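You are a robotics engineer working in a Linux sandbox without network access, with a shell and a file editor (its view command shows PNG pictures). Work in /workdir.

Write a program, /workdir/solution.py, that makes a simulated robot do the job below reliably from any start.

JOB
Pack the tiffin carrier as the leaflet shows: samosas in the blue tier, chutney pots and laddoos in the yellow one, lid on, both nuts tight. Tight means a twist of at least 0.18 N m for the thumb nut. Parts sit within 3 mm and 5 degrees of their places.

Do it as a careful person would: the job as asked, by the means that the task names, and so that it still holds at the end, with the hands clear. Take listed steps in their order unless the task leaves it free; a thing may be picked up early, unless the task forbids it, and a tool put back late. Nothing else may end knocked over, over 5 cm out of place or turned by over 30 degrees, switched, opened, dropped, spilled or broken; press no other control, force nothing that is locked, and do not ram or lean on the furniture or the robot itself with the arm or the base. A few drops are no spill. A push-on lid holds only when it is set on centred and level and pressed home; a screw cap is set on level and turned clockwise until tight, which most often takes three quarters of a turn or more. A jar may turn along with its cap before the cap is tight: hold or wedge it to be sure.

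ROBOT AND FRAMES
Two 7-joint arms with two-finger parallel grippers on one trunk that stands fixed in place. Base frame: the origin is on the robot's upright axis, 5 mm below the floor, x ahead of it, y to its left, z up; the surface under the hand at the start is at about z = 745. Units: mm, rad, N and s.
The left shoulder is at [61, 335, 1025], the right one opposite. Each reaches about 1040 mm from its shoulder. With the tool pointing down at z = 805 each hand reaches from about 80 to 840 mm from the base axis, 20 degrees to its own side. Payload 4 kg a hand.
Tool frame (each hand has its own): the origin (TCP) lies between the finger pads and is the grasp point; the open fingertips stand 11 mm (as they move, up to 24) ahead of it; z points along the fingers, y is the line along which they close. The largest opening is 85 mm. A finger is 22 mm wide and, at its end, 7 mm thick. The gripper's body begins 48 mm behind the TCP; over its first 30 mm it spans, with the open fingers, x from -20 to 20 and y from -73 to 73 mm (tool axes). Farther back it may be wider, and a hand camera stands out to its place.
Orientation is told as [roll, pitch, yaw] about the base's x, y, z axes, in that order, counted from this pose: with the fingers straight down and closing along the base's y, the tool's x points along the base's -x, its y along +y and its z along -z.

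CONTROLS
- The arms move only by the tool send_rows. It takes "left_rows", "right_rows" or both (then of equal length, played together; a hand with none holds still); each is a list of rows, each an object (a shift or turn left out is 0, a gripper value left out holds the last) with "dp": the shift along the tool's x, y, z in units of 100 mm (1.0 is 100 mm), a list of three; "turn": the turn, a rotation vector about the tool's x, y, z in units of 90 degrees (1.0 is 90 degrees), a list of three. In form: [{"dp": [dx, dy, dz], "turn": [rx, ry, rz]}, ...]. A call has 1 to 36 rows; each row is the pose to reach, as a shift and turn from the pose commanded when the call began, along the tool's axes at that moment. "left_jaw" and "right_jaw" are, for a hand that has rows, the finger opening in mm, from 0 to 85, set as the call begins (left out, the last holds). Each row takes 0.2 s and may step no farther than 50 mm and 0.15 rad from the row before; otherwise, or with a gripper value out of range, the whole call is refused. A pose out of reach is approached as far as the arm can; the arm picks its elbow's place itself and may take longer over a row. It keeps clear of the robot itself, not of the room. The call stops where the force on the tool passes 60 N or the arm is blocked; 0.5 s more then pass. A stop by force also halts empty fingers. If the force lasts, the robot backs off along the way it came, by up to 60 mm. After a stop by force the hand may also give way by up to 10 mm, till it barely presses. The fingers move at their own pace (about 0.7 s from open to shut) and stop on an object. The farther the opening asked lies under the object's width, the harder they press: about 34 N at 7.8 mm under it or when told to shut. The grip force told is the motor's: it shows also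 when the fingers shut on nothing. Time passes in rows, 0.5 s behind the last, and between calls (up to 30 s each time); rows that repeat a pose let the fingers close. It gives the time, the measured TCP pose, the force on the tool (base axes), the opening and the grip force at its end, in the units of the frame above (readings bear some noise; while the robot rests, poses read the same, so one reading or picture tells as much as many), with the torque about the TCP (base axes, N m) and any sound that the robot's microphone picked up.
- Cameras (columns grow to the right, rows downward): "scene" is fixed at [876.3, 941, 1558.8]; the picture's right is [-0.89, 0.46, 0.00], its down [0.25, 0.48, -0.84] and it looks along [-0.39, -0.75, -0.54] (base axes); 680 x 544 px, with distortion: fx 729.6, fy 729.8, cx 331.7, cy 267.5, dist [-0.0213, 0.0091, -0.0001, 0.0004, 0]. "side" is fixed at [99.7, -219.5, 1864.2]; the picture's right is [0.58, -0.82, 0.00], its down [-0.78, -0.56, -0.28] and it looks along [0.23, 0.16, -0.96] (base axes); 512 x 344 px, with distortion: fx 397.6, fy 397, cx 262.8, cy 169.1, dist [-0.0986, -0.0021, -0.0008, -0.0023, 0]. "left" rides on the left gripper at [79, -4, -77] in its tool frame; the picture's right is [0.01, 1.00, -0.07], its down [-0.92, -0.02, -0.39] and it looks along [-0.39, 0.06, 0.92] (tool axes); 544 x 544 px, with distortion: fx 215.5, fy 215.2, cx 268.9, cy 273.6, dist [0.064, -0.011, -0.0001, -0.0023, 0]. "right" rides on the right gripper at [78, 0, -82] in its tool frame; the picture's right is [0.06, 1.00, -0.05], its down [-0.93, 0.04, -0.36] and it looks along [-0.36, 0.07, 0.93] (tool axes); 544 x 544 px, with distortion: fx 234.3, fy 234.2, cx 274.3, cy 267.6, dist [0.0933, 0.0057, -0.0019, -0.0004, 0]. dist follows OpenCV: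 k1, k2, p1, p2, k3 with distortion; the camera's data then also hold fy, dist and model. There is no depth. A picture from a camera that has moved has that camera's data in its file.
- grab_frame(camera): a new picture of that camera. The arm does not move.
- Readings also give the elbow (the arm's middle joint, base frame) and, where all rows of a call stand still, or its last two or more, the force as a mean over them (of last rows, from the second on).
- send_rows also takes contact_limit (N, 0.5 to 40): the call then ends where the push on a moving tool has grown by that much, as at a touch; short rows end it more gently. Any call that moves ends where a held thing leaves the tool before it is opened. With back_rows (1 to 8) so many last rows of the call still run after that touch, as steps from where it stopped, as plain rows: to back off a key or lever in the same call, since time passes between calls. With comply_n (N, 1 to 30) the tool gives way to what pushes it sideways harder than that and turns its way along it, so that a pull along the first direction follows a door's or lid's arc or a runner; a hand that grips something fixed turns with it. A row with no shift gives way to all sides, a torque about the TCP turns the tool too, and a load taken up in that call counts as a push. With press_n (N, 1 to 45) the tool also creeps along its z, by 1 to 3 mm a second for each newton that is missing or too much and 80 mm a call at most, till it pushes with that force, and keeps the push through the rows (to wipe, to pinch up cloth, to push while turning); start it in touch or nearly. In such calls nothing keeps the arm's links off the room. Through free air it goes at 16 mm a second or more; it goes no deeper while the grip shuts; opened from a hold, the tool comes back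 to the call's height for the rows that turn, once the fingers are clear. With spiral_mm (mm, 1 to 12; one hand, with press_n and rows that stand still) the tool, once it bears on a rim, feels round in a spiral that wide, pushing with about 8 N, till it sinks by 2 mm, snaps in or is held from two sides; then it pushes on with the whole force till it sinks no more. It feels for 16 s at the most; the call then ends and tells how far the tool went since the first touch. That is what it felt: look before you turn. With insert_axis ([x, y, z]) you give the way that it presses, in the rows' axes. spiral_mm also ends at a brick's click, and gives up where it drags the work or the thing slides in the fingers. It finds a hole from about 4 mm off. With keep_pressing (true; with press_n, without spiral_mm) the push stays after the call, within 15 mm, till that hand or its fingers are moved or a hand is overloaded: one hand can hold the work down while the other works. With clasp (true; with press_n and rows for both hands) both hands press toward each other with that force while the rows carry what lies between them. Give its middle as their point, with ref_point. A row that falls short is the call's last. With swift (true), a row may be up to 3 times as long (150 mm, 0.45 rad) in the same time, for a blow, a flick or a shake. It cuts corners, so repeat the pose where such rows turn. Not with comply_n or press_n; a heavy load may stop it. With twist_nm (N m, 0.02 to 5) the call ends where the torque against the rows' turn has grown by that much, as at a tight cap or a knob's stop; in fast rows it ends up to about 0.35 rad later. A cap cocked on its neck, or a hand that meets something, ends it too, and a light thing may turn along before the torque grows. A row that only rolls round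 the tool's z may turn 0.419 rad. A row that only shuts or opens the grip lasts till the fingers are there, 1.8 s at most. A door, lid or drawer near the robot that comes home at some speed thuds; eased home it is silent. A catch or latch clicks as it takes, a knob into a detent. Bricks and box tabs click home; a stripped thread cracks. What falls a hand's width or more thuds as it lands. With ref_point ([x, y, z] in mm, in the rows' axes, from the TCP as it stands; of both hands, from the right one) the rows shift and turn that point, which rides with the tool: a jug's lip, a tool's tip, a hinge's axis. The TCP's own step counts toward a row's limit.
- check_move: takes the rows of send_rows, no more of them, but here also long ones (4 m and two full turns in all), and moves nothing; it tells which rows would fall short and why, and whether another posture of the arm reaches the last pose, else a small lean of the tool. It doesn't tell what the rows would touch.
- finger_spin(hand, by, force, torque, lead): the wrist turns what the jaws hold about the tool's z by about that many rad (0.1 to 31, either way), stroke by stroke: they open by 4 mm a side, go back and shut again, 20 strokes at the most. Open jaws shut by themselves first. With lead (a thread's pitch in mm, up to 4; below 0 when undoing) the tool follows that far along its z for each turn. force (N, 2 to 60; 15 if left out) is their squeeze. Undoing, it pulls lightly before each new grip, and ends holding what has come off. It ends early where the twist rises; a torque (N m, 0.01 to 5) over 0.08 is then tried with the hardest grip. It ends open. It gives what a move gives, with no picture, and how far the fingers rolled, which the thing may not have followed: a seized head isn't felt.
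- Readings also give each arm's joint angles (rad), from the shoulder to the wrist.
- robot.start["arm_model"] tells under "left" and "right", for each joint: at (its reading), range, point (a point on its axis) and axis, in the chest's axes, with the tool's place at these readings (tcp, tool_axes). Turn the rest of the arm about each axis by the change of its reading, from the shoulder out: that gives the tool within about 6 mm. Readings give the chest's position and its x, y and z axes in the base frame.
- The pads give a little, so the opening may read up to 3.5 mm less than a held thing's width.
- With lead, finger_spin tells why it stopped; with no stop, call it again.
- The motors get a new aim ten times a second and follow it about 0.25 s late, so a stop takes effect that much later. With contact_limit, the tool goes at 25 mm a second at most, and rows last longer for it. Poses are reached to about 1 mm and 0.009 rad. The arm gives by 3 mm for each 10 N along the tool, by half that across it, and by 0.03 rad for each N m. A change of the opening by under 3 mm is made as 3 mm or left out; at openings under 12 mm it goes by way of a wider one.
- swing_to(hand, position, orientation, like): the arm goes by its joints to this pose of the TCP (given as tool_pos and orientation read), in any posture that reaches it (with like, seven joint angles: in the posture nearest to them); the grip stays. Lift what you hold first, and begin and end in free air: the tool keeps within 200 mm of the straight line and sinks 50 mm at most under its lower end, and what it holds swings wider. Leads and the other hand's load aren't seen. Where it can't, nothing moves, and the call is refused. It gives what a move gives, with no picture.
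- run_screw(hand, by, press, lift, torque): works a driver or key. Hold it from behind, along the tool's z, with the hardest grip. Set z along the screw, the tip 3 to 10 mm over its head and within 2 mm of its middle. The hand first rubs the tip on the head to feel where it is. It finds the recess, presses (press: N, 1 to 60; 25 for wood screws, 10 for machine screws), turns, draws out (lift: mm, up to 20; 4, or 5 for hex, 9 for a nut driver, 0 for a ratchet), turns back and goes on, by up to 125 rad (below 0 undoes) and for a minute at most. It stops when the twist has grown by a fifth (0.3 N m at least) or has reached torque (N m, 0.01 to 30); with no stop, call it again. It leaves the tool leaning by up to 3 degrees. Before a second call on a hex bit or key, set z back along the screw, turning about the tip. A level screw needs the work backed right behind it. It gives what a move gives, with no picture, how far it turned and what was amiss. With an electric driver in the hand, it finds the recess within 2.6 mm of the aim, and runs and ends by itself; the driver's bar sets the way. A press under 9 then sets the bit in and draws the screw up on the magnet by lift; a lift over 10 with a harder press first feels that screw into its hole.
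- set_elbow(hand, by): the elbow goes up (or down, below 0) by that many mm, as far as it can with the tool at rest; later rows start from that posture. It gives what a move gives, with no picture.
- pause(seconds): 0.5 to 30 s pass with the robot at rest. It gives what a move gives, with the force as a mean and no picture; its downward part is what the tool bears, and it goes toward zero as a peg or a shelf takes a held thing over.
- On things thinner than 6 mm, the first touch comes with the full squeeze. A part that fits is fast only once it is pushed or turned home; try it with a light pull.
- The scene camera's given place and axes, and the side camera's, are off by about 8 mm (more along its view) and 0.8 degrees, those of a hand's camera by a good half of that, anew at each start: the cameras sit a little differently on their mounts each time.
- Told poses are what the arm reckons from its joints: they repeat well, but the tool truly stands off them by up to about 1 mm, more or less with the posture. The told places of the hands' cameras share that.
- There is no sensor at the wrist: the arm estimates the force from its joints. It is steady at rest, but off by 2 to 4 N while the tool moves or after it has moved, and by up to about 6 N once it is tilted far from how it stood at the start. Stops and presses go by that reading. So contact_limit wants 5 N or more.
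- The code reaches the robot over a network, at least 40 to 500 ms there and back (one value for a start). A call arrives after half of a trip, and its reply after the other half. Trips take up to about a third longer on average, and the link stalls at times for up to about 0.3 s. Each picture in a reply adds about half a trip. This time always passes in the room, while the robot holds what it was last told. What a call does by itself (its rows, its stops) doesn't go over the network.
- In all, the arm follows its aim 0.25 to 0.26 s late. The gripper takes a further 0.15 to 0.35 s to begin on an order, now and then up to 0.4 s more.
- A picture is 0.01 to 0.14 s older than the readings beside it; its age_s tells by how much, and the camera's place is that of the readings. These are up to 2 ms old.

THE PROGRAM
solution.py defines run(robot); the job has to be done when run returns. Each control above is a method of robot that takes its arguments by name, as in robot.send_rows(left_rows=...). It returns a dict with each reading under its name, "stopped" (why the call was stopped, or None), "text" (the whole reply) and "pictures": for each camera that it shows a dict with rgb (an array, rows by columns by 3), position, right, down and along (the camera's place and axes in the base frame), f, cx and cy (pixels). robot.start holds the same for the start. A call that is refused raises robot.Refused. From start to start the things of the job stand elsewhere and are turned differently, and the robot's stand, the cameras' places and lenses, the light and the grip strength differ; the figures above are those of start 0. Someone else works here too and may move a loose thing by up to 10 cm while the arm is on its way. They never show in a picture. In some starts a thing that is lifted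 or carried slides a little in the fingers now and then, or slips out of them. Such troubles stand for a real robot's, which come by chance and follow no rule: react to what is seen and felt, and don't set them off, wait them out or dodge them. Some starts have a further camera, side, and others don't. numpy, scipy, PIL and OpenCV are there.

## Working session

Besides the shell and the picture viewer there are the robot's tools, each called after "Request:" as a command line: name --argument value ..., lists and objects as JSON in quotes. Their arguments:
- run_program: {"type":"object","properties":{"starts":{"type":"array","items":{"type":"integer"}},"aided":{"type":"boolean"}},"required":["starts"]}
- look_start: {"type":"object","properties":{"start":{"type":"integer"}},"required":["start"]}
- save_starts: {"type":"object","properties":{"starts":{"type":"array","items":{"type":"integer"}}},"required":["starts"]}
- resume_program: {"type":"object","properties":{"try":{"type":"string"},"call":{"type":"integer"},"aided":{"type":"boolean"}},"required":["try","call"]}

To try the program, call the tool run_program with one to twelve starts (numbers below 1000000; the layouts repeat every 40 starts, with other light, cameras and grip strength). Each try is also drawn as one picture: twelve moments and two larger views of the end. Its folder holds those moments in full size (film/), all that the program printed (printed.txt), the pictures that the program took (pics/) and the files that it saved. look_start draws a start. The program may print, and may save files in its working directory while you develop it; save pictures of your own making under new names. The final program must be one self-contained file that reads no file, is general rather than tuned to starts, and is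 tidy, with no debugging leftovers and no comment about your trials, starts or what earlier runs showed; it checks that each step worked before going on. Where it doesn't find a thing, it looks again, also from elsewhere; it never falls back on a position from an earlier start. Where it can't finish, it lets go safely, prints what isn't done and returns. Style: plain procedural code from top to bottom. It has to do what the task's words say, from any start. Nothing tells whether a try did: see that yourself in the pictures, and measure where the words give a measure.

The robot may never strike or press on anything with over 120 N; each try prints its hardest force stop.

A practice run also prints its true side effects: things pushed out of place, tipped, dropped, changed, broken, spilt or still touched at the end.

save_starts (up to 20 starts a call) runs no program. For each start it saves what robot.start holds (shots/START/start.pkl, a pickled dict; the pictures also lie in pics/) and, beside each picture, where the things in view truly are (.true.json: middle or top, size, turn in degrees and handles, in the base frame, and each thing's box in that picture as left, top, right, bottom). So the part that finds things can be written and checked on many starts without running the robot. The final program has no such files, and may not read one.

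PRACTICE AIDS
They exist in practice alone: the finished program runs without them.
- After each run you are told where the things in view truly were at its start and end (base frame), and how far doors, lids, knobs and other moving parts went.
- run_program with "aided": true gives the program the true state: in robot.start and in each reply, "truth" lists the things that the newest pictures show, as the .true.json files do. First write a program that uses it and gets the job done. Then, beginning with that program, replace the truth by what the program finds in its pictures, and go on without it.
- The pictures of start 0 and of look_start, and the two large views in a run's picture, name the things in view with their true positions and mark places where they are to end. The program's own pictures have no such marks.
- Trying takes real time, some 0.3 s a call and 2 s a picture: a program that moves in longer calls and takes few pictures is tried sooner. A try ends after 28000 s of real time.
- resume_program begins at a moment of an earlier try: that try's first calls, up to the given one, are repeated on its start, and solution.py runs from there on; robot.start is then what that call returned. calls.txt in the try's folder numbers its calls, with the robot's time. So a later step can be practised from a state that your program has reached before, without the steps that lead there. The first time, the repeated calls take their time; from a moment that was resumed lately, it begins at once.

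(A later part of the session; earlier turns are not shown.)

Request:
run_program --starts '[81,86,42,45,47,56,89,90,2,50,94,95]' --aided true

```text
start 81: the program ran to its end; ended at 1536 s after 882 calls; force stops 0; side effects: none; picture: runs/052_start81/film.png
truly, at the start (base frame, mm): tiffin frame middle [645.0, -99.0, 811.0], turned -85.0 degrees; blue tier middle [700.0, -450.0, 777.0], turned -176.0 degrees; yellow tier middle [670.0, 224.0, 777.0], turned -4.0 degrees; samosa middle [466.0, 78.0, 767.0], turned -121.0 degrees; samosa middle [487.0, -37.0, 767.0], turned -140.0 degrees; samosa middle [471.0, -124.0, 767.0], turned 28.0 degrees; samosa middle [470.0, -216.0, 767.0], turned -141.0 degrees; chutney pot middle [554.0, 135.0, 772.0], turned -83.0 degrees; laddoo middle [526.0, 326.0, 765.0], turned 171.0 degrees; chutney pot middle [431.0, 180.0, 772.0], turned -36.0 degrees; laddoo middle [428.0, 276.0, 772.0], turned -144.0 degrees; tiffin lid middle [478.0, -338.0, 776.0], turned -159.0 degrees; thumb nut middle [527.0, 48.0, 763.0], turned 72.0 degrees; thumb nut middle [751.0, -81.0, 763.0], turned -89.0 degrees; grey pastry board middle [591.0, -88.0, 752.0], turned -90.0 degrees
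truly, at the end (base frame, mm): tiffin frame middle [580.0, -40.0, 811.0], turned -86.0 degrees; blue tier middle [579.0, -40.0, 785.0], turned -85.0 degrees; yellow tier middle [580.0, -41.0, 826.0], turned 94.0 degrees; samosa middle [548.0, -68.0, 779.0], turned 20.0 degrees; samosa middle [552.0, -8.0, 779.0], turned -70.0 degrees; samosa middle [610.0, -14.0, 779.0], turned -159.0 degrees; chutney pot middle [545.0, -10.0, 825.0], turned 138.0 degrees; laddoo middle [609.0, -8.0, 825.0], turned 137.0 degrees; chutney pot middle [614.0, -70.0, 825.0], turned -38.0 degrees; laddoo middle [551.0, -74.0, 825.0], turned -176.0 degrees; tiffin lid middle [580.0, -40.0, 867.0], turned -86.0 degrees; thumb nut middle [586.0, -130.0, 860.0], turned 178.0 degrees; thumb nut middle [573.0, 49.0, 860.0], turned 30.0 degrees; grey pastry board middle [591.0, -88.0, 752.0], turned -90.0 degrees
The tiffin carrier is packed and both nuts are tight.
cpu 34 (-557.0, 870) (447.9, 1) {'elbow!': 5, 'set_down': 4, 'settle': 16}

start 86: the program ran to its end; ended at 1295 s after 895 calls; force stops 0; side effects: none; picture: runs/052_start86/film.png
truly, at the start (base frame, mm): tiffin frame middle [538.0, 45.0, 804.0], turned -79.0 degrees; blue tier middle [419.0, -238.0, 771.0], turned 46.0 degrees; yellow tier middle [624.0, -209.0, 771.0], turned -77.0 degrees; samosa middle [374.0, 159.0, 762.0], turned 55.0 degrees; samosa middle [307.0, 188.0, 762.0], turned 95.0 degrees; samosa middle [359.0, -60.0, 762.0], turned -143.0 degrees; samosa middle [335.0, 108.0, 762.0], turned -100.0 degrees; chutney pot middle [413.0, 425.0, 764.0], turned -54.0 degrees; laddoo middle [279.0, 441.0, 760.0], turned -29.0 degrees; chutney pot middle [365.0, 295.0, 767.0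], turned -23.0 degrees; laddoo middle [405.0, 257.0, 767.0], turned 3.0 degrees; tiffin lid middle [524.0, 300.0, 771.0], turned 98.0 degrees; thumb nut middle [320.0, 2.0, 758.0], turned -133.0 degrees; thumb nut middle [616.0, 187.0, 758.0], turned -42.0 degrees; grey pastry board middle [475.0, 27.0, 748.0], turned -82.0 degrees; tiffin carrier leaflet middle [811.0, 156.0, 881.0], turned -96.0 degrees
truly, at the end (base frame, mm): tiffin frame middle [539.0, 40.0, 804.0], turned -81.0 degrees; blue tier middle [540.0, 40.0, 779.0], turned 99.0 degrees; yellow tier middle [539.0, 40.0, 818.0], turned -81.0 degrees; samosa middle [514.0, 12.0, 773.0], turned 24.0 degrees; samosa middle [501.0, 70.0, 773.0], turned 55.0 degrees; samosa middle [566.0, 68.0, 773.0], turned -156.0 degrees; samosa middle [578.0, 13.0, 773.0], turned -126.0 degrees; chutney pot middle [574.0, 15.0, 818.0], turned 60.0 degrees; laddoo middle [513.0, 5.0, 818.0], turned 0.0 degrees; chutney pot middle [504.0, 65.0, 818.0], turned -45.0 degrees; laddoo middle [564.0, 75.0, 818.0], turned 19.0 degrees; tiffin lid middle [539.0, 40.0, 858.0], turned 99.0 degrees; thumb nut middle [525.0, 125.0, 851.0], turned -144.0 degrees; thumb nut middle [553.0, -45.0, 851.0], turned -153.0 degrees; grey pastry board middle [475.0, 27.0, 748.0], turned -82.0 degrees
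The tiffin carrier is packed and both nuts are tight.
cpu 32 (-538.1, 883) (606.0, 573) {'settle': 15, 'locate!': 1, 'pick_up!': 2, 'set_down': 3, 'elbow!': 3}

start 42: the program ran to its end; ended at 1951 s after 1171 calls; force stops 0; side effects: tiffin laddoo broken; picture: runs/052_start42/film.png
truly, at the start (base frame, mm): tiffin frame middle [555.0, -103.0, 794.0], turned -95.0 degrees; blue tier middle [599.0, 239.0, 761.0], turned -109.0 degrees; yellow tier middle [584.0, -441.0, 761.0], turned 33.0 degrees; samosa middle [415.0, 59.0, 752.0], turned 168.0 degrees; samosa middle [430.0, -44.0, 752.0], turned -15.0 degrees; samosa middle [388.0, -141.0, 752.0], turned 13.0 degrees; samosa middle [405.0, -240.0, 752.0], turned -170.0 degrees; chutney pot middle [525.0, 65.0, 757.0], turned -158.0 degrees; laddoo middle [596.0, 58.0, 757.0], turned -153.0 degrees; chutney pot middle [392.0, 243.0, 757.0], turned -88.0 degrees; laddoo middle [439.0, 311.0, 750.0], turned -175.0 degrees; tiffin lid middle [360.0, -409.0, 761.0], turned -111.0 degrees; thumb nut middle [374.0, 120.0, 748.0], turned 138.0 degrees; thumb nut middle [629.0, -166.0, 748.0], turned 99.0 degrees; grey pastry board middle [479.0, -118.0, 737.0], turned -91.0 degrees; tiffin carrier leaflet middle [838.0, 6.0, 861.0], turned -93.0 degrees
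truly, at the end (base frame, mm): tiffin frame middle [543.0, -89.0, 794.0], turned -95.0 degrees; blue tier middle [543.0, -89.0, 769.0], turned -95.0 degrees; yellow tier middle [544.0, -89.0, 809.0], turned 85.0 degrees; samosa middle [517.0, -118.0, 763.0], turned -110.0 degrees; samosa middle [523.0, -57.0, 763.0], turned -80.0 degrees; samosa middle [573.0, -116.0, 763.0], turned -20.0 degrees; samosa middle [575.0, -68.0, 763.0], turned -170.0 degrees; chutney pot middle [573.0, -122.0, 808.0], turned -154.0 degrees; laddoo middle [597.0, 58.0, 757.0], turned -153.0 degrees; chutney pot middle [516.0, -56.0, 808.0], turned -137.0 degrees; laddoo middle [511.0, -116.0, 808.0], turned 82.0 degrees; tiffin lid middle [360.0, -409.0, 761.0], turned -111.0 degrees; thumb nut middle [374.0, 120.0, 748.0], turned 138.0 degrees; thumb nut middle [629.0, -166.0, 748.0], turned 99.0 degrees; grey pastry board middle [479.0, -118.0, 737.0], turned -91.0 degrees
Not done: the laddoos in the yellow tier; the lid on; the nuts on their rods; both nuts tight
cpu 91 (-509.9, 33) (629.0, 833) {'elbow!': 3, 'set_down': 2, 'settle': 9, 'locate!': 10, 'pick_up!': 4, 'look_round': 3, 'search': 2, 'search!': 1, 'pack!': 1}

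start 45: the program ran to its end; ended at 1288 s after 768 calls; force stops 0; side effects: none; picture: runs/052_start45/film.png
truly, at the start (base frame, mm): tiffin frame middle [591.0, -16.0, 803.0], turned 170.0 degrees; blue tier middle [380.0, -284.0, 769.0], turned 122.0 degrees; yellow tier middle [569.0, -322.0, 769.0], turned 35.0 degrees; samosa middle [334.0, 91.0, 759.0], turned 107.0 degrees; samosa middle [401.0, 27.0, 759.0], turned -177.0 degrees; samosa middle [412.0, -86.0, 759.0], turned 35.0 degrees; samosa middle [364.0, -146.0, 759.0], turned -59.0 degrees; chutney pot middle [321.0, 164.0, 764.0], turned 17.0 degrees; laddoo middle [403.0, 367.0, 756.0], turned -150.0 degrees; chutney pot middle [353.0, 247.0, 764.0], turned -11.0 degrees; laddoo middle [304.0, 349.0, 756.0], turned 34.0 degrees; tiffin lid middle [529.0, 146.0, 768.0], turned -107.0 degrees; thumb nut middle [597.0, -175.0, 756.0], turned 30.0 degrees; thumb nut middle [526.0, -199.0, 756.0], turned 44.0 degrees; grey pastry board middle [454.0, -39.0, 744.0], turned -89.0 degrees; tiffin carrier leaflet middle [793.0, -40.0, 864.0], turned -91.0 degrees
truly, at the end (base frame, mm): tiffin frame middle [568.0, -13.0, 803.0], turned -119.0 degrees; blue tier middle [568.0, -13.0, 777.0], turned 61.0 degrees; yellow tier middle [568.0, -13.0, 818.0], turned 61.0 degrees; samosa middle [604.0, 2.0, 771.0], turned 47.0 degrees; samosa middle [552.0, 24.0, 771.0], turned 136.0 degrees; samosa middle [573.0, -55.0, 771.0], turned 74.0 degrees; samosa middle [530.0, -31.0, 771.0], turned -132.0 degrees; chutney pot middle [555.0, 31.0, 818.0], turned 7.0 degrees; laddoo middle [609.0, -2.0, 817.0], turned -175.0 degrees; chutney pot middle [579.0, -56.0, 817.0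], turned -41.0 degrees; laddoo middle [525.0, -24.0, 817.0], turned -9.0 degrees; tiffin lid middle [568.0, -13.0, 859.0], turned -119.0 degrees; thumb nut middle [612.0, 65.0, 852.0], turned 30.0 degrees; thumb nut middle [525.0, -92.0, 852.0], turned -94.0 degrees; grey pastry board middle [454.0, -39.0, 744.0], turned -89.0 degrees
The tiffin carrier is packed and both nuts are tight.
cpu 32 (-527.0, 615) (483.0, 12) {'elbow!': 6, 'set_down': 2, 'settle': 15, 'look_round': 1, 'put_into_carrier!': 1}

start 47: the program ran to its end; ended at 1180 s after 728 calls; force stops 0; side effects: none; picture: runs/052_start47/film.png
truly, at the start (base frame, mm): tiffin frame middle [525.0, -53.0, 796.0], turned -71.0 degrees; blue tier middle [401.0, -359.0, 763.0], turned -14.0 degrees; yellow tier middle [582.0, -308.0, 763.0], turned 145.0 degrees; samosa middle [398.0, 48.0, 753.0], turned -158.0 degrees; samosa middle [336.0, -96.0, 753.0], turned -69.0 degrees; samosa middle [402.0, -115.0, 753.0], turned -102.0 degrees; samosa middle [335.0, -185.0, 753.0], turned 50.0 degrees; chutney pot middle [303.0, 190.0, 759.0], turned 72.0 degrees; laddoo middle [330.0, 121.0, 758.0], turned -66.0 degrees; chutney pot middle [322.0, -43.0, 759.0], turned -121.0 degrees; laddoo middle [419.0, 229.0, 758.0], turned -107.0 degrees; tiffin lid middle [577.0, 184.0, 762.0], turned -170.0 degrees; thumb nut middle [296.0, 259.0, 750.0], turned 4.0 degrees; thumb nut middle [632.0, 10.0, 750.0], turned 97.0 degrees; grey pastry board middle [477.0, -72.0, 739.0], turned -84.0 degrees; tiffin carrier leaflet middle [861.0, 12.0, 862.0], turned -86.0 degrees
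truly, at the end (base frame, mm): tiffin frame middle [525.0, -52.0, 796.0], turned -72.0 degrees; blue tier middle [525.0, -51.0, 771.0], turned -72.0 degrees; yellow tier middle [526.0, -52.0, 811.0], turned 108.0 degrees; samosa middle [482.0, -29.0, 765.0], turned 64.0 degrees; samosa middle [537.0, -13.0, 765.0], turned 94.0 degrees; samosa middle [504.0, -96.0, 765.0], turned 154.0 degrees; samosa middle [562.0, -67.0, 765.0], turned 2.0 degrees; chutney pot middle [486.0, -31.0, 810.0], turned 98.0 degrees; laddoo middle [545.0, -12.0, 810.0], turned -60.0 degrees; chutney pot middle [565.0, -72.0, 810.0], turned -130.0 degrees; laddoo middle [505.0, -91.0, 810.0], turned -143.0 degrees; tiffin lid middle [525.0, -52.0, 850.0], turned 108.0 degrees; thumb nut middle [498.0, 31.0, 844.0], turned 153.0 degrees; thumb nut middle [552.0, -135.0, 844.0], turned -116.0 degrees; grey pastry board middle [477.0, -72.0, 739.0], turned -84.0 degrees
The tiffin carrier is packed and both nuts are tight.
cpu 30 (-476.9, 34) (449.0, 12) {'elbow!': 4, 'settle': 15}

start 56: the program ran to its end; ended at 1091 s after 632 calls; force stops 0; side effects: none; picture: runs/052_start56/film.png
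truly, at the start (base frame, mm): tiffin frame middle [562.0, 36.0, 797.0], turned -3.0 degrees; blue tier middle [419.0, -445.0, 764.0], turned -132.0 degrees; yellow tier middle [613.0, -404.0, 764.0], turned 175.0 degrees; samosa middle [346.0, 65.0, 755.0], turned -85.0 degrees; samosa middle [336.0, -9.0, 755.0], turned -12.0 degrees; samosa middle [401.0, -102.0, 755.0], turned 143.0 degrees; samosa middle [378.0, -162.0, 755.0], turned 151.0 degrees; chutney pot middle [333.0, 182.0, 760.0], turned 154.0 degrees; laddoo middle [396.0, 181.0, 760.0], turned -13.0 degrees; chutney pot middle [299.0, 375.0, 752.0], turned 169.0 degrees; laddoo middle [398.0, 264.0, 760.0], turned -149.0 degrees; tiffin lid middle [546.0, 275.0, 764.0], turned 40.0 degrees; thumb nut middle [343.0, 265.0, 752.0], turned 61.0 degrees; thumb nut middle [553.0, -301.0, 752.0], turned 41.0 degrees; grey pastry board middle [471.0, -77.0, 741.0], turned -88.0 degrees
truly, at the end (base frame, mm): tiffin frame middle [548.0, 35.0, 797.0], turned 118.0 degrees; blue tier middle [548.0, 35.0, 772.0], turned -62.0 degrees; yellow tier middle [548.0, 34.0, 811.0], turned -62.0 degrees; samosa middle [512.0, 51.0, 766.0], turned -47.0 degrees; samosa middle [561.0, 79.0, 766.0], turned -17.0 degrees; samosa middle [533.0, -10.0, 766.0], turned 163.0 degrees; chutney pot middle [507.0, 46.0, 811.0], turned 132.0 degrees; laddoo middle [560.0, 75.0, 810.0], turned -14.0 degrees; chutney pot middle [589.0, 21.0, 811.0], turned 120.0 degrees; laddoo middle [535.0, -6.0, 810.0], turned -80.0 degrees; tiffin lid middle [548.0, 35.0, 850.0], turned -62.0 degrees; thumb nut middle [509.0, 110.0, 843.0], turned 102.0 degrees; thumb nut middle [588.0, -41.0, 843.0], turned 133.0 degrees; grey pastry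 board middle [471.0, -77.0, 741.0], turned -88.0 degrees
The tiffin carrier is packed and both nuts are tight.
cpu 33 (-442.9, 632) (534.1, 2) {'elbow!': 5, 'set_down': 1, 'settle': 15, 'pick_up!': 1}

start 89: the program ran to its end; ended at 1583 s after 987 calls; force stops 0; side effects: none; picture: runs/052_start89/film.png
truly, at the start (base frame, mm): tiffin frame middle [421.0, -118.0, 797.0], turned -106.0 degrees; blue tier middle [289.0, -413.0, 765.0], turned -79.0 degrees; yellow tier middle [556.0, -421.0, 765.0], turned 82.0 degrees; samosa middle [299.0, -45.0, 755.0], turned 19.0 degrees; samosa middle [551.0, -3.0, 755.0], turned 131.0 degrees; samosa middle [236.0, -133.0, 755.0], turned 95.0 degrees; samosa middle [266.0, -224.0, 755.0], turned -159.0 degrees; chutney pot middle [296.0, 86.0, 761.0], turned -101.0 degrees; laddoo middle [341.0, 249.0, 760.0], turned -145.0 degrees; chutney pot middle [261.0, 13.0, 761.0], turned 139.0 degrees; laddoo middle [268.0, 282.0, 760.0], turned -69.0 degrees; tiffin lid middle [489.0, 203.0, 764.0], turned 90.0 degrees; thumb nut middle [551.0, -251.0, 752.0], turned 45.0 degrees; thumb nut middle [370.0, -237.0, 752.0], turned 83.0 degrees; grey pastry board middle [390.0, -105.0, 741.0], turned -88.0 degrees; tiffin carrier leaflet middle [750.0, -91.0, 877.0], turned -87.0 degrees
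truly, at the end (base frame, mm): tiffin frame middle [421.0, -116.0, 797.0], turned -105.0 degrees; blue tier middle [421.0, -115.0, 772.0], turned -105.0 degrees; yellow tier middle [422.0, -115.0, 811.0], turned 75.0 degrees; samosa middle [444.0, -146.0, 766.0], turned -30.0 degrees; samosa middle [398.0, -84.0, 766.0], turned 150.0 degrees; chutney pot middle [400.0, -78.0, 810.0], turned -124.0 degrees; laddoo middle [386.0, -135.0, 810.0], turned -179.0 degrees; chutney pot middle [444.0, -152.0, 810.0], turned 52.0 degrees; laddoo middle [458.0, -94.0, 810.0], turned -76.0 degrees; tiffin lid middle [422.0, -115.0, 849.0], turned 75.0 degrees; thumb nut middle [400.0, -197.0, 843.0], turned 17.0 degrees; thumb nut middle [443.0, -34.0, 843.0], turned 88.0 degrees; grey pastry board middle [390.0, -105.0, 741.0], turned -88.0 degrees; tiffin carrier leaflet middle [750.0, -91.0, 877.0], turned -87.0 degrees
The tiffin carrier is packed and both nuts are tight.
cpu 34 (-603.1, 980) (510.0, 541) {'elbow!': 7, 'settle': 17, 'set_down': 2}

start 90: the program ran to its end; ended at 1484 s after 897 calls; force stops 0; side effects: none; picture: runs/052_start90/film.png
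truly, at the start (base frame, mm): tiffin frame middle [729.0, -93.0, 808.0], turned -97.0 degrees; blue tier middle [584.0, -344.0, 773.0], turned 15.0 degrees; yellow tier middle [830.0, -414.0, 773.0], turned 163.0 degrees; samosa middle [640.0, 76.0, 763.0], turned 164.0 degrees; samosa middle [593.0, -16.0, 763.0], turned -159.0 degrees; samosa middle [804.0, -295.0, 763.0], turned -153.0 degrees; samosa middle [566.0, -189.0, 763.0], turned 91.0 degrees; chutney pot middle [688.0, 312.0, 765.0], turned 61.0 degrees; laddoo middle [699.0, 162.0, 769.0], turned 64.0 degrees; chutney pot middle [638.0, 194.0, 769.0], turned -136.0 degrees; laddoo middle [644.0, 140.0, 769.0], turned -113.0 degrees; tiffin lid middle [814.0, 154.0, 773.0], turned -137.0 degrees; thumb nut middle [567.0, 192.0, 760.0], turned -173.0 degrees; thumb nut middle [755.0, -211.0, 760.0], turned 11.0 degrees; grey pastry board middle [695.0, -83.0, 748.0], turned -96.0 degrees
truly, at the end (base frame, mm): tiffin frame middle [598.0, -13.0, 808.0], turned -98.0 degrees; blue tier middle [599.0, -13.0, 781.0], turned 82.0 degrees; yellow tier middle [599.0, -13.0, 822.0], turned -98.0 degrees; samosa middle [640.0, 16.0, 775.0], turned -52.0 degrees; samosa middle [570.0, 28.0, 775.0], turned 37.0 degrees; samosa middle [564.0, -34.0, 775.0], turned 7.0 degrees; samosa middle [619.0, -49.0, 775.0], turned 99.0 degrees; chutney pot middle [626.0, -50.0, 822.0], turned 5.0 degrees; laddoo middle [636.0, 14.0, 822.0], turned 89.0 degrees; chutney pot middle [572.0, 24.0, 822.0], turned -116.0 degrees; laddoo middle [563.0, -39.0, 822.0], turned -132.0 degrees; tiffin lid middle [599.0, -13.0, 863.0], turned -98.0 degrees; thumb nut middle [611.0, 76.0, 856.0], turned -118.0 degrees; thumb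 nut middle [586.0, -102.0, 856.0], turned -70.0 degrees
The tiffin carrier is packed and both nuts are tight.
cpu 34 (-565.0, 885) (439.0, 606) {'elbow!': 6, 'set_down': 6, 'settle': 15}

start 2: the program ran to its end; ended at 1447 s after 923 calls; force stops 0; side effects: none; picture: runs/052_start2/film.png
truly, at the start (base frame, mm): tiffin frame middle [555.0, -103.0, 794.0], turned -95.0 degrees; blue tier middle [599.0, 239.0, 761.0], turned -109.0 degrees; yellow tier middle [584.0, -441.0, 761.0], turned 33.0 degrees; samosa middle [415.0, 59.0, 752.0], turned 168.0 degrees; samosa middle [430.0, -44.0, 752.0], turned -15.0 degrees; samosa middle [388.0, -141.0, 752.0], turned 13.0 degrees; samosa middle [405.0, -240.0, 752.0], turned -170.0 degrees; chutney pot middle [525.0, 65.0, 757.0], turned -158.0 degrees; laddoo middle [596.0, 58.0, 757.0], turned -153.0 degrees; chutney pot middle [392.0, 243.0, 757.0], turned -88.0 degrees; laddoo middle [449.0, 317.0, 750.0], turned -165.0 degrees; tiffin lid middle [360.0, -409.0, 761.0], turned -111.0 degrees; thumb nut middle [374.0, 120.0, 748.0], turned 138.0 degrees; thumb nut middle [629.0, -166.0, 748.0], turned 99.0 degrees; grey pastry board middle [479.0, -118.0, 737.0], turned -91.0 degrees
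truly, at the end (base frame, mm): tiffin frame middle [544.0, -86.0, 794.0], turned -96.0 degrees; blue tier middle [544.0, -87.0, 769.0], turned -96.0 degrees; yellow tier middle [544.0, -86.0, 809.0], turned 84.0 degrees; samosa middle [572.0, -58.0, 763.0], turned 70.0 degrees; samosa middle [523.0, -53.0, 763.0], turned -81.0 degrees; samosa middle [572.0, -114.0, 763.0], turned -21.0 degrees; samosa middle [517.0, -117.0, 763.0], turned -111.0 degrees; chutney pot middle [571.0, -120.0, 808.0], turned -159.0 degrees; laddoo middle [510.0, -113.0, 808.0], turned 179.0 degrees; chutney pot middle [516.0, -53.0, 808.0], turned -133.0 degrees; laddoo middle [577.0, -59.0, 808.0], turned 3.0 degrees; tiffin lid middle [544.0, -86.0, 848.0], turned -96.0 degrees; thumb nut middle [553.0, -1.0, 841.0], turned 31.0 degrees; thumb nut middle [535.0, -172.0, 841.0], turned 4.0 degrees; grey pastry board middle [479.0, -118.0, 737.0], turned -91.0 degrees
The tiffin carrier is packed and both nuts are tight.
cpu 34 (-490.1, 912) (726.1, 653) {'elbow!': 8, 'set_down': 4, 'settle': 16, 'locate!': 1, 'unwind': 4, 'reach_for_nut!': 1}

start 50: the program ran to its end; ended at 1320 s after 860 calls; force stops 0; side effects: none; picture: runs/052_start50/film.png
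truly, at the start (base frame, mm): tiffin frame middle [729.0, -94.0, 808.0], turned -97.0 degrees; blue tier middle [583.0, -344.0, 773.0], turned 15.0 degrees; yellow tier middle [830.0, -414.0, 773.0], turned 163.0 degrees; samosa middle [640.0, 76.0, 763.0], turned 164.0 degrees; samosa middle [593.0, -16.0, 763.0], turned -159.0 degrees; samosa middle [804.0, -295.0, 763.0], turned -153.0 degrees; samosa middle [566.0, -189.0, 763.0], turned 91.0 degrees; chutney pot middle [688.0, 307.0, 765.0], turned 60.0 degrees; laddoo middle [699.0, 162.0, 769.0], turned 64.0 degrees; chutney pot middle [638.0, 194.0, 769.0], turned -136.0 degrees; laddoo middle [644.0, 140.0, 769.0], turned -113.0 degrees; tiffin lid middle [814.0, 153.0, 773.0], turned -137.0 degrees; thumb nut middle [567.0, 192.0, 760.0], turned -173.0 degrees; thumb nut middle [755.0, -211.0, 760.0], turned 11.0 degrees; grey pastry board middle [695.0, -83.0, 748.0], turned -96.0 degrees
truly, at the end (base frame, mm): tiffin frame middle [589.0, -25.0, 808.0], turned -63.0 degrees; blue tier middle [589.0, -24.0, 781.0], turned 117.0 degrees; yellow tier middle [590.0, -24.0, 822.0], turned -63.0 degrees; samosa middle [540.0, -5.0, 775.0], turned 70.0 degrees; samosa middle [575.0, -72.0, 775.0], turned 162.0 degrees; samosa middle [603.0, 25.0, 775.0], turned -17.0 degrees; samosa middle [625.0, -42.0, 775.0], turned 132.0 degrees; chutney pot middle [634.0, -37.0, 822.0], turned -82.0 degrees; laddoo middle [609.0, 25.0, 822.0], turned -46.0 degrees; chutney pot middle [547.0, -9.0, 822.0], turned 102.0 degrees; laddoo middle [578.0, -62.0, 822.0], turned -85.0 degrees; tiffin lid middle [590.0, -25.0, 863.0], turned 117.0 degrees; thumb nut middle [548.0, 55.0, 856.0], turned -109.0 degrees;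 thumb nut middle [630.0, -105.0, 856.0], turned 55.0 degrees
The tiffin carrier is packed and both nuts are tight.
cpu 32 (-560.0, 848) (459.9, 2) {'elbow!': 3, 'set_down': 5, 'settle': 15}

start 94: the program ran to its end; ended at 1299 s after 711 calls; force stops 0; side effects: none; picture: runs/052_start94/film.png
truly, at the start (base frame, mm): tiffin frame middle [671.0, 26.0, 797.0], turned 173.0 degrees; blue tier middle [630.0, 260.0, 763.0], turned 26.0 degrees; yellow tier middle [734.0, -357.0, 763.0], turned 12.0 degrees; samosa middle [484.0, 87.0, 753.0], turned 166.0 degrees; samosa middle [443.0, 37.0, 753.0], turned -41.0 degrees; samosa middle [436.0, -82.0, 753.0], turned 82.0 degrees; samosa middle [676.0, -218.0, 753.0], turned 52.0 degrees; chutney pot middle [444.0, 336.0, 759.0], turned -98.0 degrees; laddoo middle [415.0, 142.0, 759.0], turned -65.0 degrees; chutney pot middle [509.0, 202.0, 759.0], turned 112.0 degrees; laddoo middle [429.0, 247.0, 759.0], turned -96.0 degrees; tiffin lid middle [495.0, -290.0, 763.0], turned 112.0 degrees; thumb nut middle [756.0, -136.0, 750.0], turned -148.0 degrees; thumb nut middle [674.0, -154.0, 750.0], turned -113.0 degrees; grey pastry board middle [576.0, -28.0, 739.0], turned -84.0 degrees
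truly, at the end (base frame, mm): tiffin frame middle [607.0, 4.0, 797.0], turned -62.0 degrees; blue tier middle [607.0, 4.0, 771.0], turned -62.0 degrees; yellow tier middle [607.0, 3.0, 812.0], turned 118.0 degrees; samosa middle [624.0, 40.0, 765.0], turned -135.0 degrees; samosa middle [591.0, -33.0, 765.0], turned 42.0 degrees; samosa middle [643.0, -13.0, 765.0], turned 133.0 degrees; samosa middle [559.0, 19.0, 765.0], turned 72.0 degrees; chutney pot middle [563.0, 16.0, 811.0], turned -127.0 degrees; laddoo middle [619.0, 46.0, 811.0], turned -70.0 degrees; chutney pot middle [650.0, -10.0, 811.0], turned 99.0 degrees; laddoo middle [593.0, -39.0, 811.0], turned -106.0 degrees; tiffin lid middle [606.0, 4.0, 852.0], turned 118.0 degrees; thumb nut middle [565.0, 82.0, 845.0], turned -167.0 degrees; thumb nut middle [648.0, -75.0, 845.0], turned 3.0 degrees
The tiffin carrier is packed and both nuts are tight.
cpu 31 (-480.2, 34) (436.1, 14) {'elbow!': 4, 'set_down': 2, 'settle': 15, 'locate!': 1}

start 95: the program ran to its end; ended at 1456 s after 821 calls; force stops 0; side effects: none; picture: runs/052_start95/film.png
truly, at the start (base frame, mm): tiffin frame middle [511.0, -106.0, 811.0], turned -98.0 degrees; blue tier middle [545.0, 212.0, 777.0], turned -179.0 degrees; yellow tier middle [369.0, -407.0, 777.0], turned 34.0 degrees; samosa middle [607.0, 28.0, 767.0], turned -125.0 degrees; samosa middle [311.0, -250.0, 767.0], turned 158.0 degrees; samosa middle [369.0, -143.0, 767.0], turned -52.0 degrees; samosa middle [372.0, 225.0, 767.0], turned -81.0 degrees; chutney pot middle [374.0, -20.0, 772.0], turned -36.0 degrees; laddoo middle [388.0, 61.0, 772.0], turned 84.0 degrees; chutney pot middle [612.0, -184.0, 772.0], turned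 51.0 degrees; laddoo middle [379.0, 126.0, 772.0], turned 87.0 degrees; tiffin lid middle [588.0, -444.0, 776.0], turned 173.0 degrees; thumb nut middle [322.0, 87.0, 763.0], turned -107.0 degrees; thumb nut middle [299.0, -81.0, 763.0], turned -80.0 degrees; grey pastry board middle [456.0, -128.0, 752.0], turned -89.0 degrees; tiffin carrier leaflet middle [829.0, -58.0, 871.0], turned -90.0 degrees
truly, at the end (base frame, mm): tiffin frame middle [512.0, -105.0, 811.0], turned -98.0 degrees; blue tier middle [511.0, -105.0, 784.0], turned 83.0 degrees; yellow tier middle [511.0, -105.0, 825.0], turned 82.0 degrees; samosa middle [539.0, -75.0, 779.0], turned 69.0 degrees; samosa middle [482.0, -75.0, 779.0], turned 160.0 degrees; samosa middle [476.0, -126.0, 779.0], turned 8.0 degrees; samosa middle [539.0, -134.0, 779.0], turned -23.0 degrees; chutney pot middle [484.0, -69.0, 825.0], turned 169.0 degrees; laddoo middle [475.0, -132.0, 825.0], turned 41.0 degrees; chutney pot middle [539.0, -141.0, 825.0], turned -152.0 degrees; laddoo middle [547.0, -77.0, 825.0], turned 91.0 degrees; tiffin lid middle [512.0, -105.0, 866.0], turned -97.0 degrees; thumb nut middle [523.0, -17.0, 859.0], turned -146.0 degrees; thumb nut middle [500.0, -193.0, 859.0], turned -96.0 degrees; grey pastry board middle [456.0, -128.0, 752.0], turned -89.0 degrees
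The tiffin carrier is packed and both nuts are tight.
cpu 30 (-531.1, 809) (431.8, 13) {'elbow!': 5, 'settle': 17, 'locate!': 1}
```

```bash
cd /workdir; python3 ev.py 052; grep -E "thud|left the tool|SHORT|blocked|stops so" runs/052*/log.txt | sed 's/runs.052_//; s/.log.txt//; s/  */ /g'| cut -c1-230; echo; awk '$1+0>=640 && $1+0<=1000' runs/052_start42/log.txt | grep -v "  \. " | sed -n '/>pack laddoo/,$p' | cut -c1-330 | head -50
```

```text
052_start2 s 1.4/0 s 1.3/0 s 1.0/1 s 1.2/0 c 0.5/0 c 0.7/0 l 0.5/0 l 0.5/0
052_start42 s 2.2/0 s 0.8/0 s 1.1/0 s 1.6/0 c 1.1/0 c 0.3/0 l 0.8/0
052_start45 s 1.9/2 s 0.6/0 s 2.6/2 s 1.5/1 c 1.1/0 c 1.0/0 l 1.8/0 l 1.0/0
052_start47 s 1.8/1 s 0.6/1 s 2.2/1 s 2.0/1 c 0.8/0 c 0.7/0 l 0.2/0 l 1.2/0
052_start50 s 3.7/2!! s 1.6/0 s 1.5/0 s 1.2/1 c 1.0/0 c 0.9/0 l 5.0/0!! l 8.1/0!!
  call 853 s45 [ 0.7 -1.1 -2.   0. ] -> [ 2.5 -2.7 -2.   0. ]
  call 853 s135 [-0.6 -0.7  1.   0. ] -> [0.  1.5 0.  0. ]
  call 853 c225 [0.3 1.4 0.  0. ] -> [ 0.3 -1.   0.   0. ]
  call 853 l135 [ 1.  -0.4  0.   0. ] -> [ 7.6 -2.9  0.   0. ]
  call 853 l315 [-0.9 -0.9  0.   1. ] -> [-5.   0.3  0.   0. ]
052_start56 s 1.3/0 s 0.8/1 s 0.5/0 s 0.9/0 c 0.4/0 c 0.4/0 l 0.3/0 l 0.1/0
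052_start81 s 1.1/1 s 0.8/1 s 0.4/1 s 0.7/1 c 1.5/0 c 0.3/0 l 1.0/0 l 1.4/0
052_start86 s 2.1/0 s 1.0/1 s 1.1/0 s 1.9/0 c 0.3/0 c 0.5/0 l 0.3/0 l 0.7/0
052_start89 s 0.8/0 s 0.8/0 s 1.5/1 s 1.1/1 c 0.6/0 c 0.7/0 l 0.9/0 l 0.7/0
052_start90 s 1.2/1 s 1.2/2 s 1.1/0 s 1.3/0 c 0.5/0 c 1.3/0 l 0.3/0 l 0.9/0
052_start94 s 1.6/2 s 0.4/1 s 1.4/0 s 1.0/1 c 1.0/0 c 0.9/0 l 0.9/0 l 0.7/0
052_start95 s 1.1/1 s 2.0/2 s 0.9/3 s 0.7/0 c 1.0/0 c 0.2/0 l 0.5/0 l 0.6/0
  call 331 s45 [ 1.6 -2.  -1.   0. ] -> [0.9 0.2 3.  0. ]
start2:504 676 p114 SHORT left [406.6 146. 909.4] [418.3 151.1 898.4] [0.9 2.7 3.2] [-0.176, 0.586, -0.939, 1.861, 0.562, 0.988, -1.477] True 4.09
start2:570 772 p124 SHORT left [402.2 216.7 810.2] [401.3 216.2 895.5] [2. 4.8 2.8] [0.993, 0.579, -0.166, 2.499, 1.532, 1.08, -3.06] True 4.70
start2:574 783 p125 SHORT left [402.1 216.7 810.1] [401.8 216.5 895.4] [1.8 2.5 1.2] [1.051, 0.574, -0.087, 2.503, 1.541, 1.038, -3.061] True 4.70
start2:807 1108 p174 SHORT left [550.2 -1.9 901.9] [541.8 35.3 922.7] [ -4.8 -1.4 -299.7] [1.122, 1.272, 1.812, 1.271, 1.792, -1.881, -3.058] True 4.17
start42:688 1114 p96 . l {'left_jaw': 34.7} [597.1, 58.8, 772.0] F [0.6, 0.5, -0.8] T -0.15 w 35.0 0.0 stopped in row 5 (left hand): the held thing left the tool; the commanded pose is now the measured one
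start45:603 856 p128 . r {} [584.3, -117.2, 921.1] F [2.4, 1.1, -2.2] T -0.08 w 21.3 0.1 heard: thud stopped in row 9 (right hand): the held thing left the tool; the commanded pose is now the measured one
start45:603 858 p128 SHORT right [639.9 -37.7 921.6] [ 584.3 -117.2 921.1] [-1.2 1.6 0.2] [0.096, 0.784, -0.583, 1.218, 0.421, 1.258, 1.56] True 1.38
```

```bash
cd /workdir && sed -n '/>pack laddoo/,$p' runs/052_start42/log.txt | cut -c1-330 | sed 's/  */ /g' | head -16; grep -h "lift_gently" runs/052_start42/log.txt | cut -c1-260| sed 's/  */ /g'; grep -m1 first_look runs/052_start42/log.txt runs/043_start42/log.txt runs/052_start2/log.txt
```

```text
557 925 p94 >pack laddoo
557 925 p94 plan laddoo[596.8 58.6 741.7] y-0.0 t0.0 s0.94 E[0.8 0.6 0.2 0. 0. ] [2] = way(left c22 laddoo lean0.00 to yellow[ 511.5 -116.3 793.5]) 
557 925 p94 >pick_up laddoo[596.8 58.6 741.7] y-0.0 t0.0 s0.94 E[0.8 0.6 0.2 0. 0. ] way(left c22 laddoo lean0.00 to yellow[ 511.5 -116.3 793.5])
561 934 p96 locate laddoo[597. 58.8 741.1] y-0.0 t0.0 s0.95 E[ 1. 0.8 -0.4 0. 0. ] [2] = True 
561 934 p96 locate nut[ 629.4 -166.2 741.5] y0.0 t0.0 s0.91 E[ 0.4 -0.2 0.6 0. 0. ] [2] = False 
563 936 p96 . l {'contact_limit': 6} [597.4, 59.4, 772.4] F [1.3, 0.7, 0.8] T -0.14 w 48.6 0.0 
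688 1114 p96 . l {'left_jaw': 34.7} [597.1, 58.8, 772.0] F [0.6, 0.5, -0.8] T -0.15 w 35.0 0.0 stopped in row 5 (left hand): the held thing left the tool; the commanded pose is now the measured one
753 1207 p96 lift_gently left 35.237319506034986 = None D1.90 0.2 0.3 0.3 0.4 0.3 0.1 0.3 0.5 0.2 0.3 0.6 0.6 L0.40 0.7 0.3 0.6 0.3 0.4 0.3 0.3 0.0 0.1 0.1 0.2 0.2 0.1 0.1 0.1 0.2 0.0 0.1
755 1211 p96 pick_up = False 
755 1211 p96 plan laddoo[597. 58.8 741.1] y-0.0 t0.0 s0.95 E[ 1. 0.8 -0.4 0. 0. ] [2] = way(left c26 laddoo lean0.00 to yellow[ 511.5 -116.3 793.5]) 
755 1211 p96 >pick_up laddoo[597. 58.8 741.1] y-0.0 t0.0 s0.95 E[ 1. 0.8 -0.4 0. 0. ] way(left c26 laddoo lean0.00 to yellow[ 511.5 -116.3 793.5])
759 1217 p98 locate laddoo[597. 58.8 741.1] y-0.0 t0.0 s0.95 E[-0. 0.8 -0.4 0. 0. ] [2] = False 
759 1217 p98 locate laddoo[597. 58.8 741.1] y-0.0 t0.0 s0.95 E[-0. 0.8 -0.4 0. 0. ] [1] = False 
765 1232 p101 look_round left [597. 58.8 741.1] = [3] 
765 1232 p101 locate laddoo[597. 58.8 741.1] y-0.0 t0.0 s0.95 E[-0. 0.8 -0.4 0. 0. ] [3] = False 
765 1232 p101 forget laddoo[597. 58.8 741.1] y-0.0 t0.0 s0.95 E[-0. 0.8 -0.4 0. 0. ] = None 
166 307 p34 lift_gently left 44.37292085945146 = [2] D0.25 0.5 0.6 0.2 0.4 0.5 0.5 0.6 0.5 0.5 0.6 L0.73
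206 372 p43 lift_gently right 44.37292085945146 = [2] D0.25 0.7 L0.64
327 550 p52 lift_gently right 44.37292085945146 = [2] D0.40 0.9 L0.31 0.5 0.3 0.5 0.4 0.5 0.4 0.3 0.5 0.4 0.5 0.3 0.9 L0.51
397 660 p61 lift_gently right 44.37292085945146 = [2] D0.25 0.4 0.5 0.3 0.3 0.5 0.8 L0.51
492 818 p78 lift_gently right 41.06001047854219 = [2] D0.40 0.5 0.4 0.5 0.3 0.1 3.0 L2.77
536 890 p87 lift_gently left 41.06001047854219 = [2] D0.25 1.3 L1.54
753 1207 p96 lift_gently left 35.237319506034986 = None D1.90 0.2 0.3 0.3 0.4 0.3 0.1 0.3 0.5 0.2 0.3 0.6 0.6 L0.40 0.7 0.3 0.6 0.3 0.4 0.3 0.3 0.0 0.1 0.1 0.2 0.2 0.1 0.1 0.1 0.2 0.0 0.1
841 1366 p109 lift_gently left 35.237319506034986 = [2] D1.00 0.2 0.1 0.1 0.0 0.2 0.1 0.1 0.7 L0.56
982 1586 p122 lift_gently left 35.237319506034986 = [2] D0.70 0.4 0.2 0.4 0.3 0.2 0.3 0.4 0.4 0.6 0.3 0.1 0.5 0.2 0.1 0.0 0.8 L0.49
runs/052_start42/log.txt:43 81 p18 first_look = None scale 1.004 board 741.5
runs/043_start42/log.txt:38 75 p18 first_look = None scale 1.004 board 741.6
runs/052_start2/log.txt:42 62 p18 first_look = None scale 1.004 board 740.9
```

```bash
cd /workdir && cat nl.sh; ./nl.sh 052_start50 150 | tail -75
```

```text
#!/bin/sh
awk '/>tighten_nuts/{f=1} f' $(ls -d runs/$1* | head -1)/log.txt | grep -vE 'settle|contact_limit|locate|_jaw|0.38 (37|0) = None' | sed -e "s/\.0\([],) ]\)/\1/g; s/  */ /g; s/^\([0-9]*\) \([0-9]*\) p[0-9]* /\1 \2 /; s/roll \[.\] \[.\]//; s/stopped in row \([0-9]*\) (\(.\)[a-z]* hand): the torque grew by the amount asked; [a-z]*/TQ\2/; s/look_at_nuts.*= True/look/" | cut -c1-${2:-170}
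752 1012 >tighten_nuts
756 1014 look gaps[7.6 7.2] TRUE [590, -24] y-62 nuts[(863, 249), (863, 73)] [[802, 843], [843, 884]]
763 1027 reach_for_nut = True 
766 1037 reach_for_nut = True 
768 1045  0.22 0 = None l a2.03 T-0.16 F2 w26 r a2.03 T0.10 F1 w26 0.27
770 1054  0.22 0 = None l a2.03 T-0.08 F2 w26 r a2.03 T0.09 F1 w26 0.27
772 1061  0.22 0 = None l a2.03 T-0.16 F1 w26 r a2.03 T-0.02 F2 w26 0.27
774 1068  0.22 0 = None l a2.03 T-0.02 F1 w26 r a2.03 T0.08 F2 w26 0.27
776 1078  0.22 0 = None l a2.03 T-0.07 F1 w26 r a2.03 T0.00 F1 w26 0.27
778 1084  0.22 0 = TQl l a0.55 T-0.02 F3 w26 r a0.55 T-0.02 F2 w26 0.27
778 1084 run_down [2] = True 
781 1092  0.04 0 = None l a0.40 T-0.17 F2 w26 0.3
782 1095  0.04 0 = None r a2.10 T0.04 F2 w26 0.3
784 1102  0.22 0 = None l a2.03 T-0.04 F3 w26 r a2.03 T0.08 F3 w26 0.27
786 1110  0.22 0 = None l a2.03 T-0.27 F1 w26 r a2.03 T0.03 F5 w26 0.27
788 1116  0.22 0 = TQl l a0.62 T0.04 F2 w26 r a0.63 T0.07 F3 w26 0.27
788 1116 run_down [2] = True 
791 1124  0.04 0 = None l a0.40 T-0.20 F1 w26 0.3
792 1127  0.04 0 = None r a2.10 T0.11 F1 w26 0.3
794 1134  0.22 0 = None l a2.03 T-0.08 F2 w26 r a2.03 T0.01 F1 w26 0.27
796 1142  0.22 0 = None l a2.03 T-0.16 F1 w26 r a2.03 T0.06 F2 w26 0.27
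798 1149  0.22 0 = None l a2.03 T-0.07 F2 w26 r a2.03 T0.01 F1 w26 0.27
800 1157  0.22 0 = None l a2.03 T-0.18 F3 w26 r a2.03 T0.09 F3 w26 0.27
802 1166  0.22 0 = None l a2.03 T-0.12 F2 w26 r a2.03 T0.08 F3 w26 0.27
804 1173  0.22 0 = None l a2.03 T0.00 F2 w26 r a2.03 T0.03 F1 w26 0.27
806 1182  0.22 0 = None l a2.03 T-0.11 F2 w26 r a2.03 T0.17 F2 w26 0.27
808 1190  0.22 0 = None l a2.03 T-0.08 F3 w26 r a2.03 T0.15 F3 w26 0.27
810 1197  0.22 0 = None l a2.03 T-0.07 F4 w26 r a2.03 T0.06 F3 w26 0.27
812 1204  0.22 0 = None l a2.03 T-0.07 F3 w26 r a2.03 T0.05 F4 w26 0.27
814 1212  0.22 0 = None l a2.03 T-0.07 F1 w26 r a2.03 T0.02 F2 w26 0.27
816 1221  0.22 0 = None l a2.03 T-0.04 F2 w26 r a2.03 T0.02 F2 w26 0.27
818 1230  0.22 0 = None l a2.03 T-0.09 F1 w26 r a2.03 T0.18 F2 w26 0.27
820 1236  0.22 0 = TQr l a0.59 T-0.05 F2 w26 r a0.57 T-0.09 F3 w26 0.27
820 1236 run_down [2] = True 
823 1244  0.04 0 = None l a0.40 T-0.13 F1 w26 0.3
824 1245  0.04 0 = TQr r a1.72 T-0.21 F2 w26 0.3
827 1250  0.04 0 = TQr r a1.72 T-0.24 F1 w26 0.3
830 1256  0.04 0 = TQr r a1.71 T-0.05 F2 w26 0.3
832 1263  0.22 0 = None l a2.03 T-0.09 F3 w26 0.27
834 1270  0.22 0 = TQl l a0.80 T-0.34 F3 w26 0.27
834 1270 run_down [1] = True 
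837 1276  0.04 0 = TQl l a-0.00 T-0.36 F2 w26 0.3
840 1281  0.04 0 = TQl l a0.01 T-0.30 F1 w26 0.3
843 1286  0.04 0 = TQl l a0.01 T-0.26 F1 w26 0.3
843 1286 pull_tight [2] = True 
849 1298 ELBOW right [241, -560, 1327.9] [173.9, -421, 1420] [-0.621, 0.363, -0.833] [-2.1 0.3 0.8]
849 1298 . r {'hand': 'right', 'by': 96.8} [463.1, -338.4, 1022.2] F [0.2, -1.3, 1.2] T 0.03 w 40.3 0.1 
851 1302 ELBOW left [241.9, -14, 1186.1] [260, 119.8, 1329.1] [0.833, 0.752, 0.614] [0.2 0.1 0.2]
851 1302 . l {'hand': 'left', 'by': 149.5} [548.1, 55.8, 908.2] F [-1.4, -0.1, 0.7] T -0.15 w 40 0 
855 1309 look gaps[1.2 0.8] TRUE [589, -25] y-63 nuts[(856, 314), (856, 118)] [[802, 843], [843, 884]]
855 1309 tighten_nuts = True 
```

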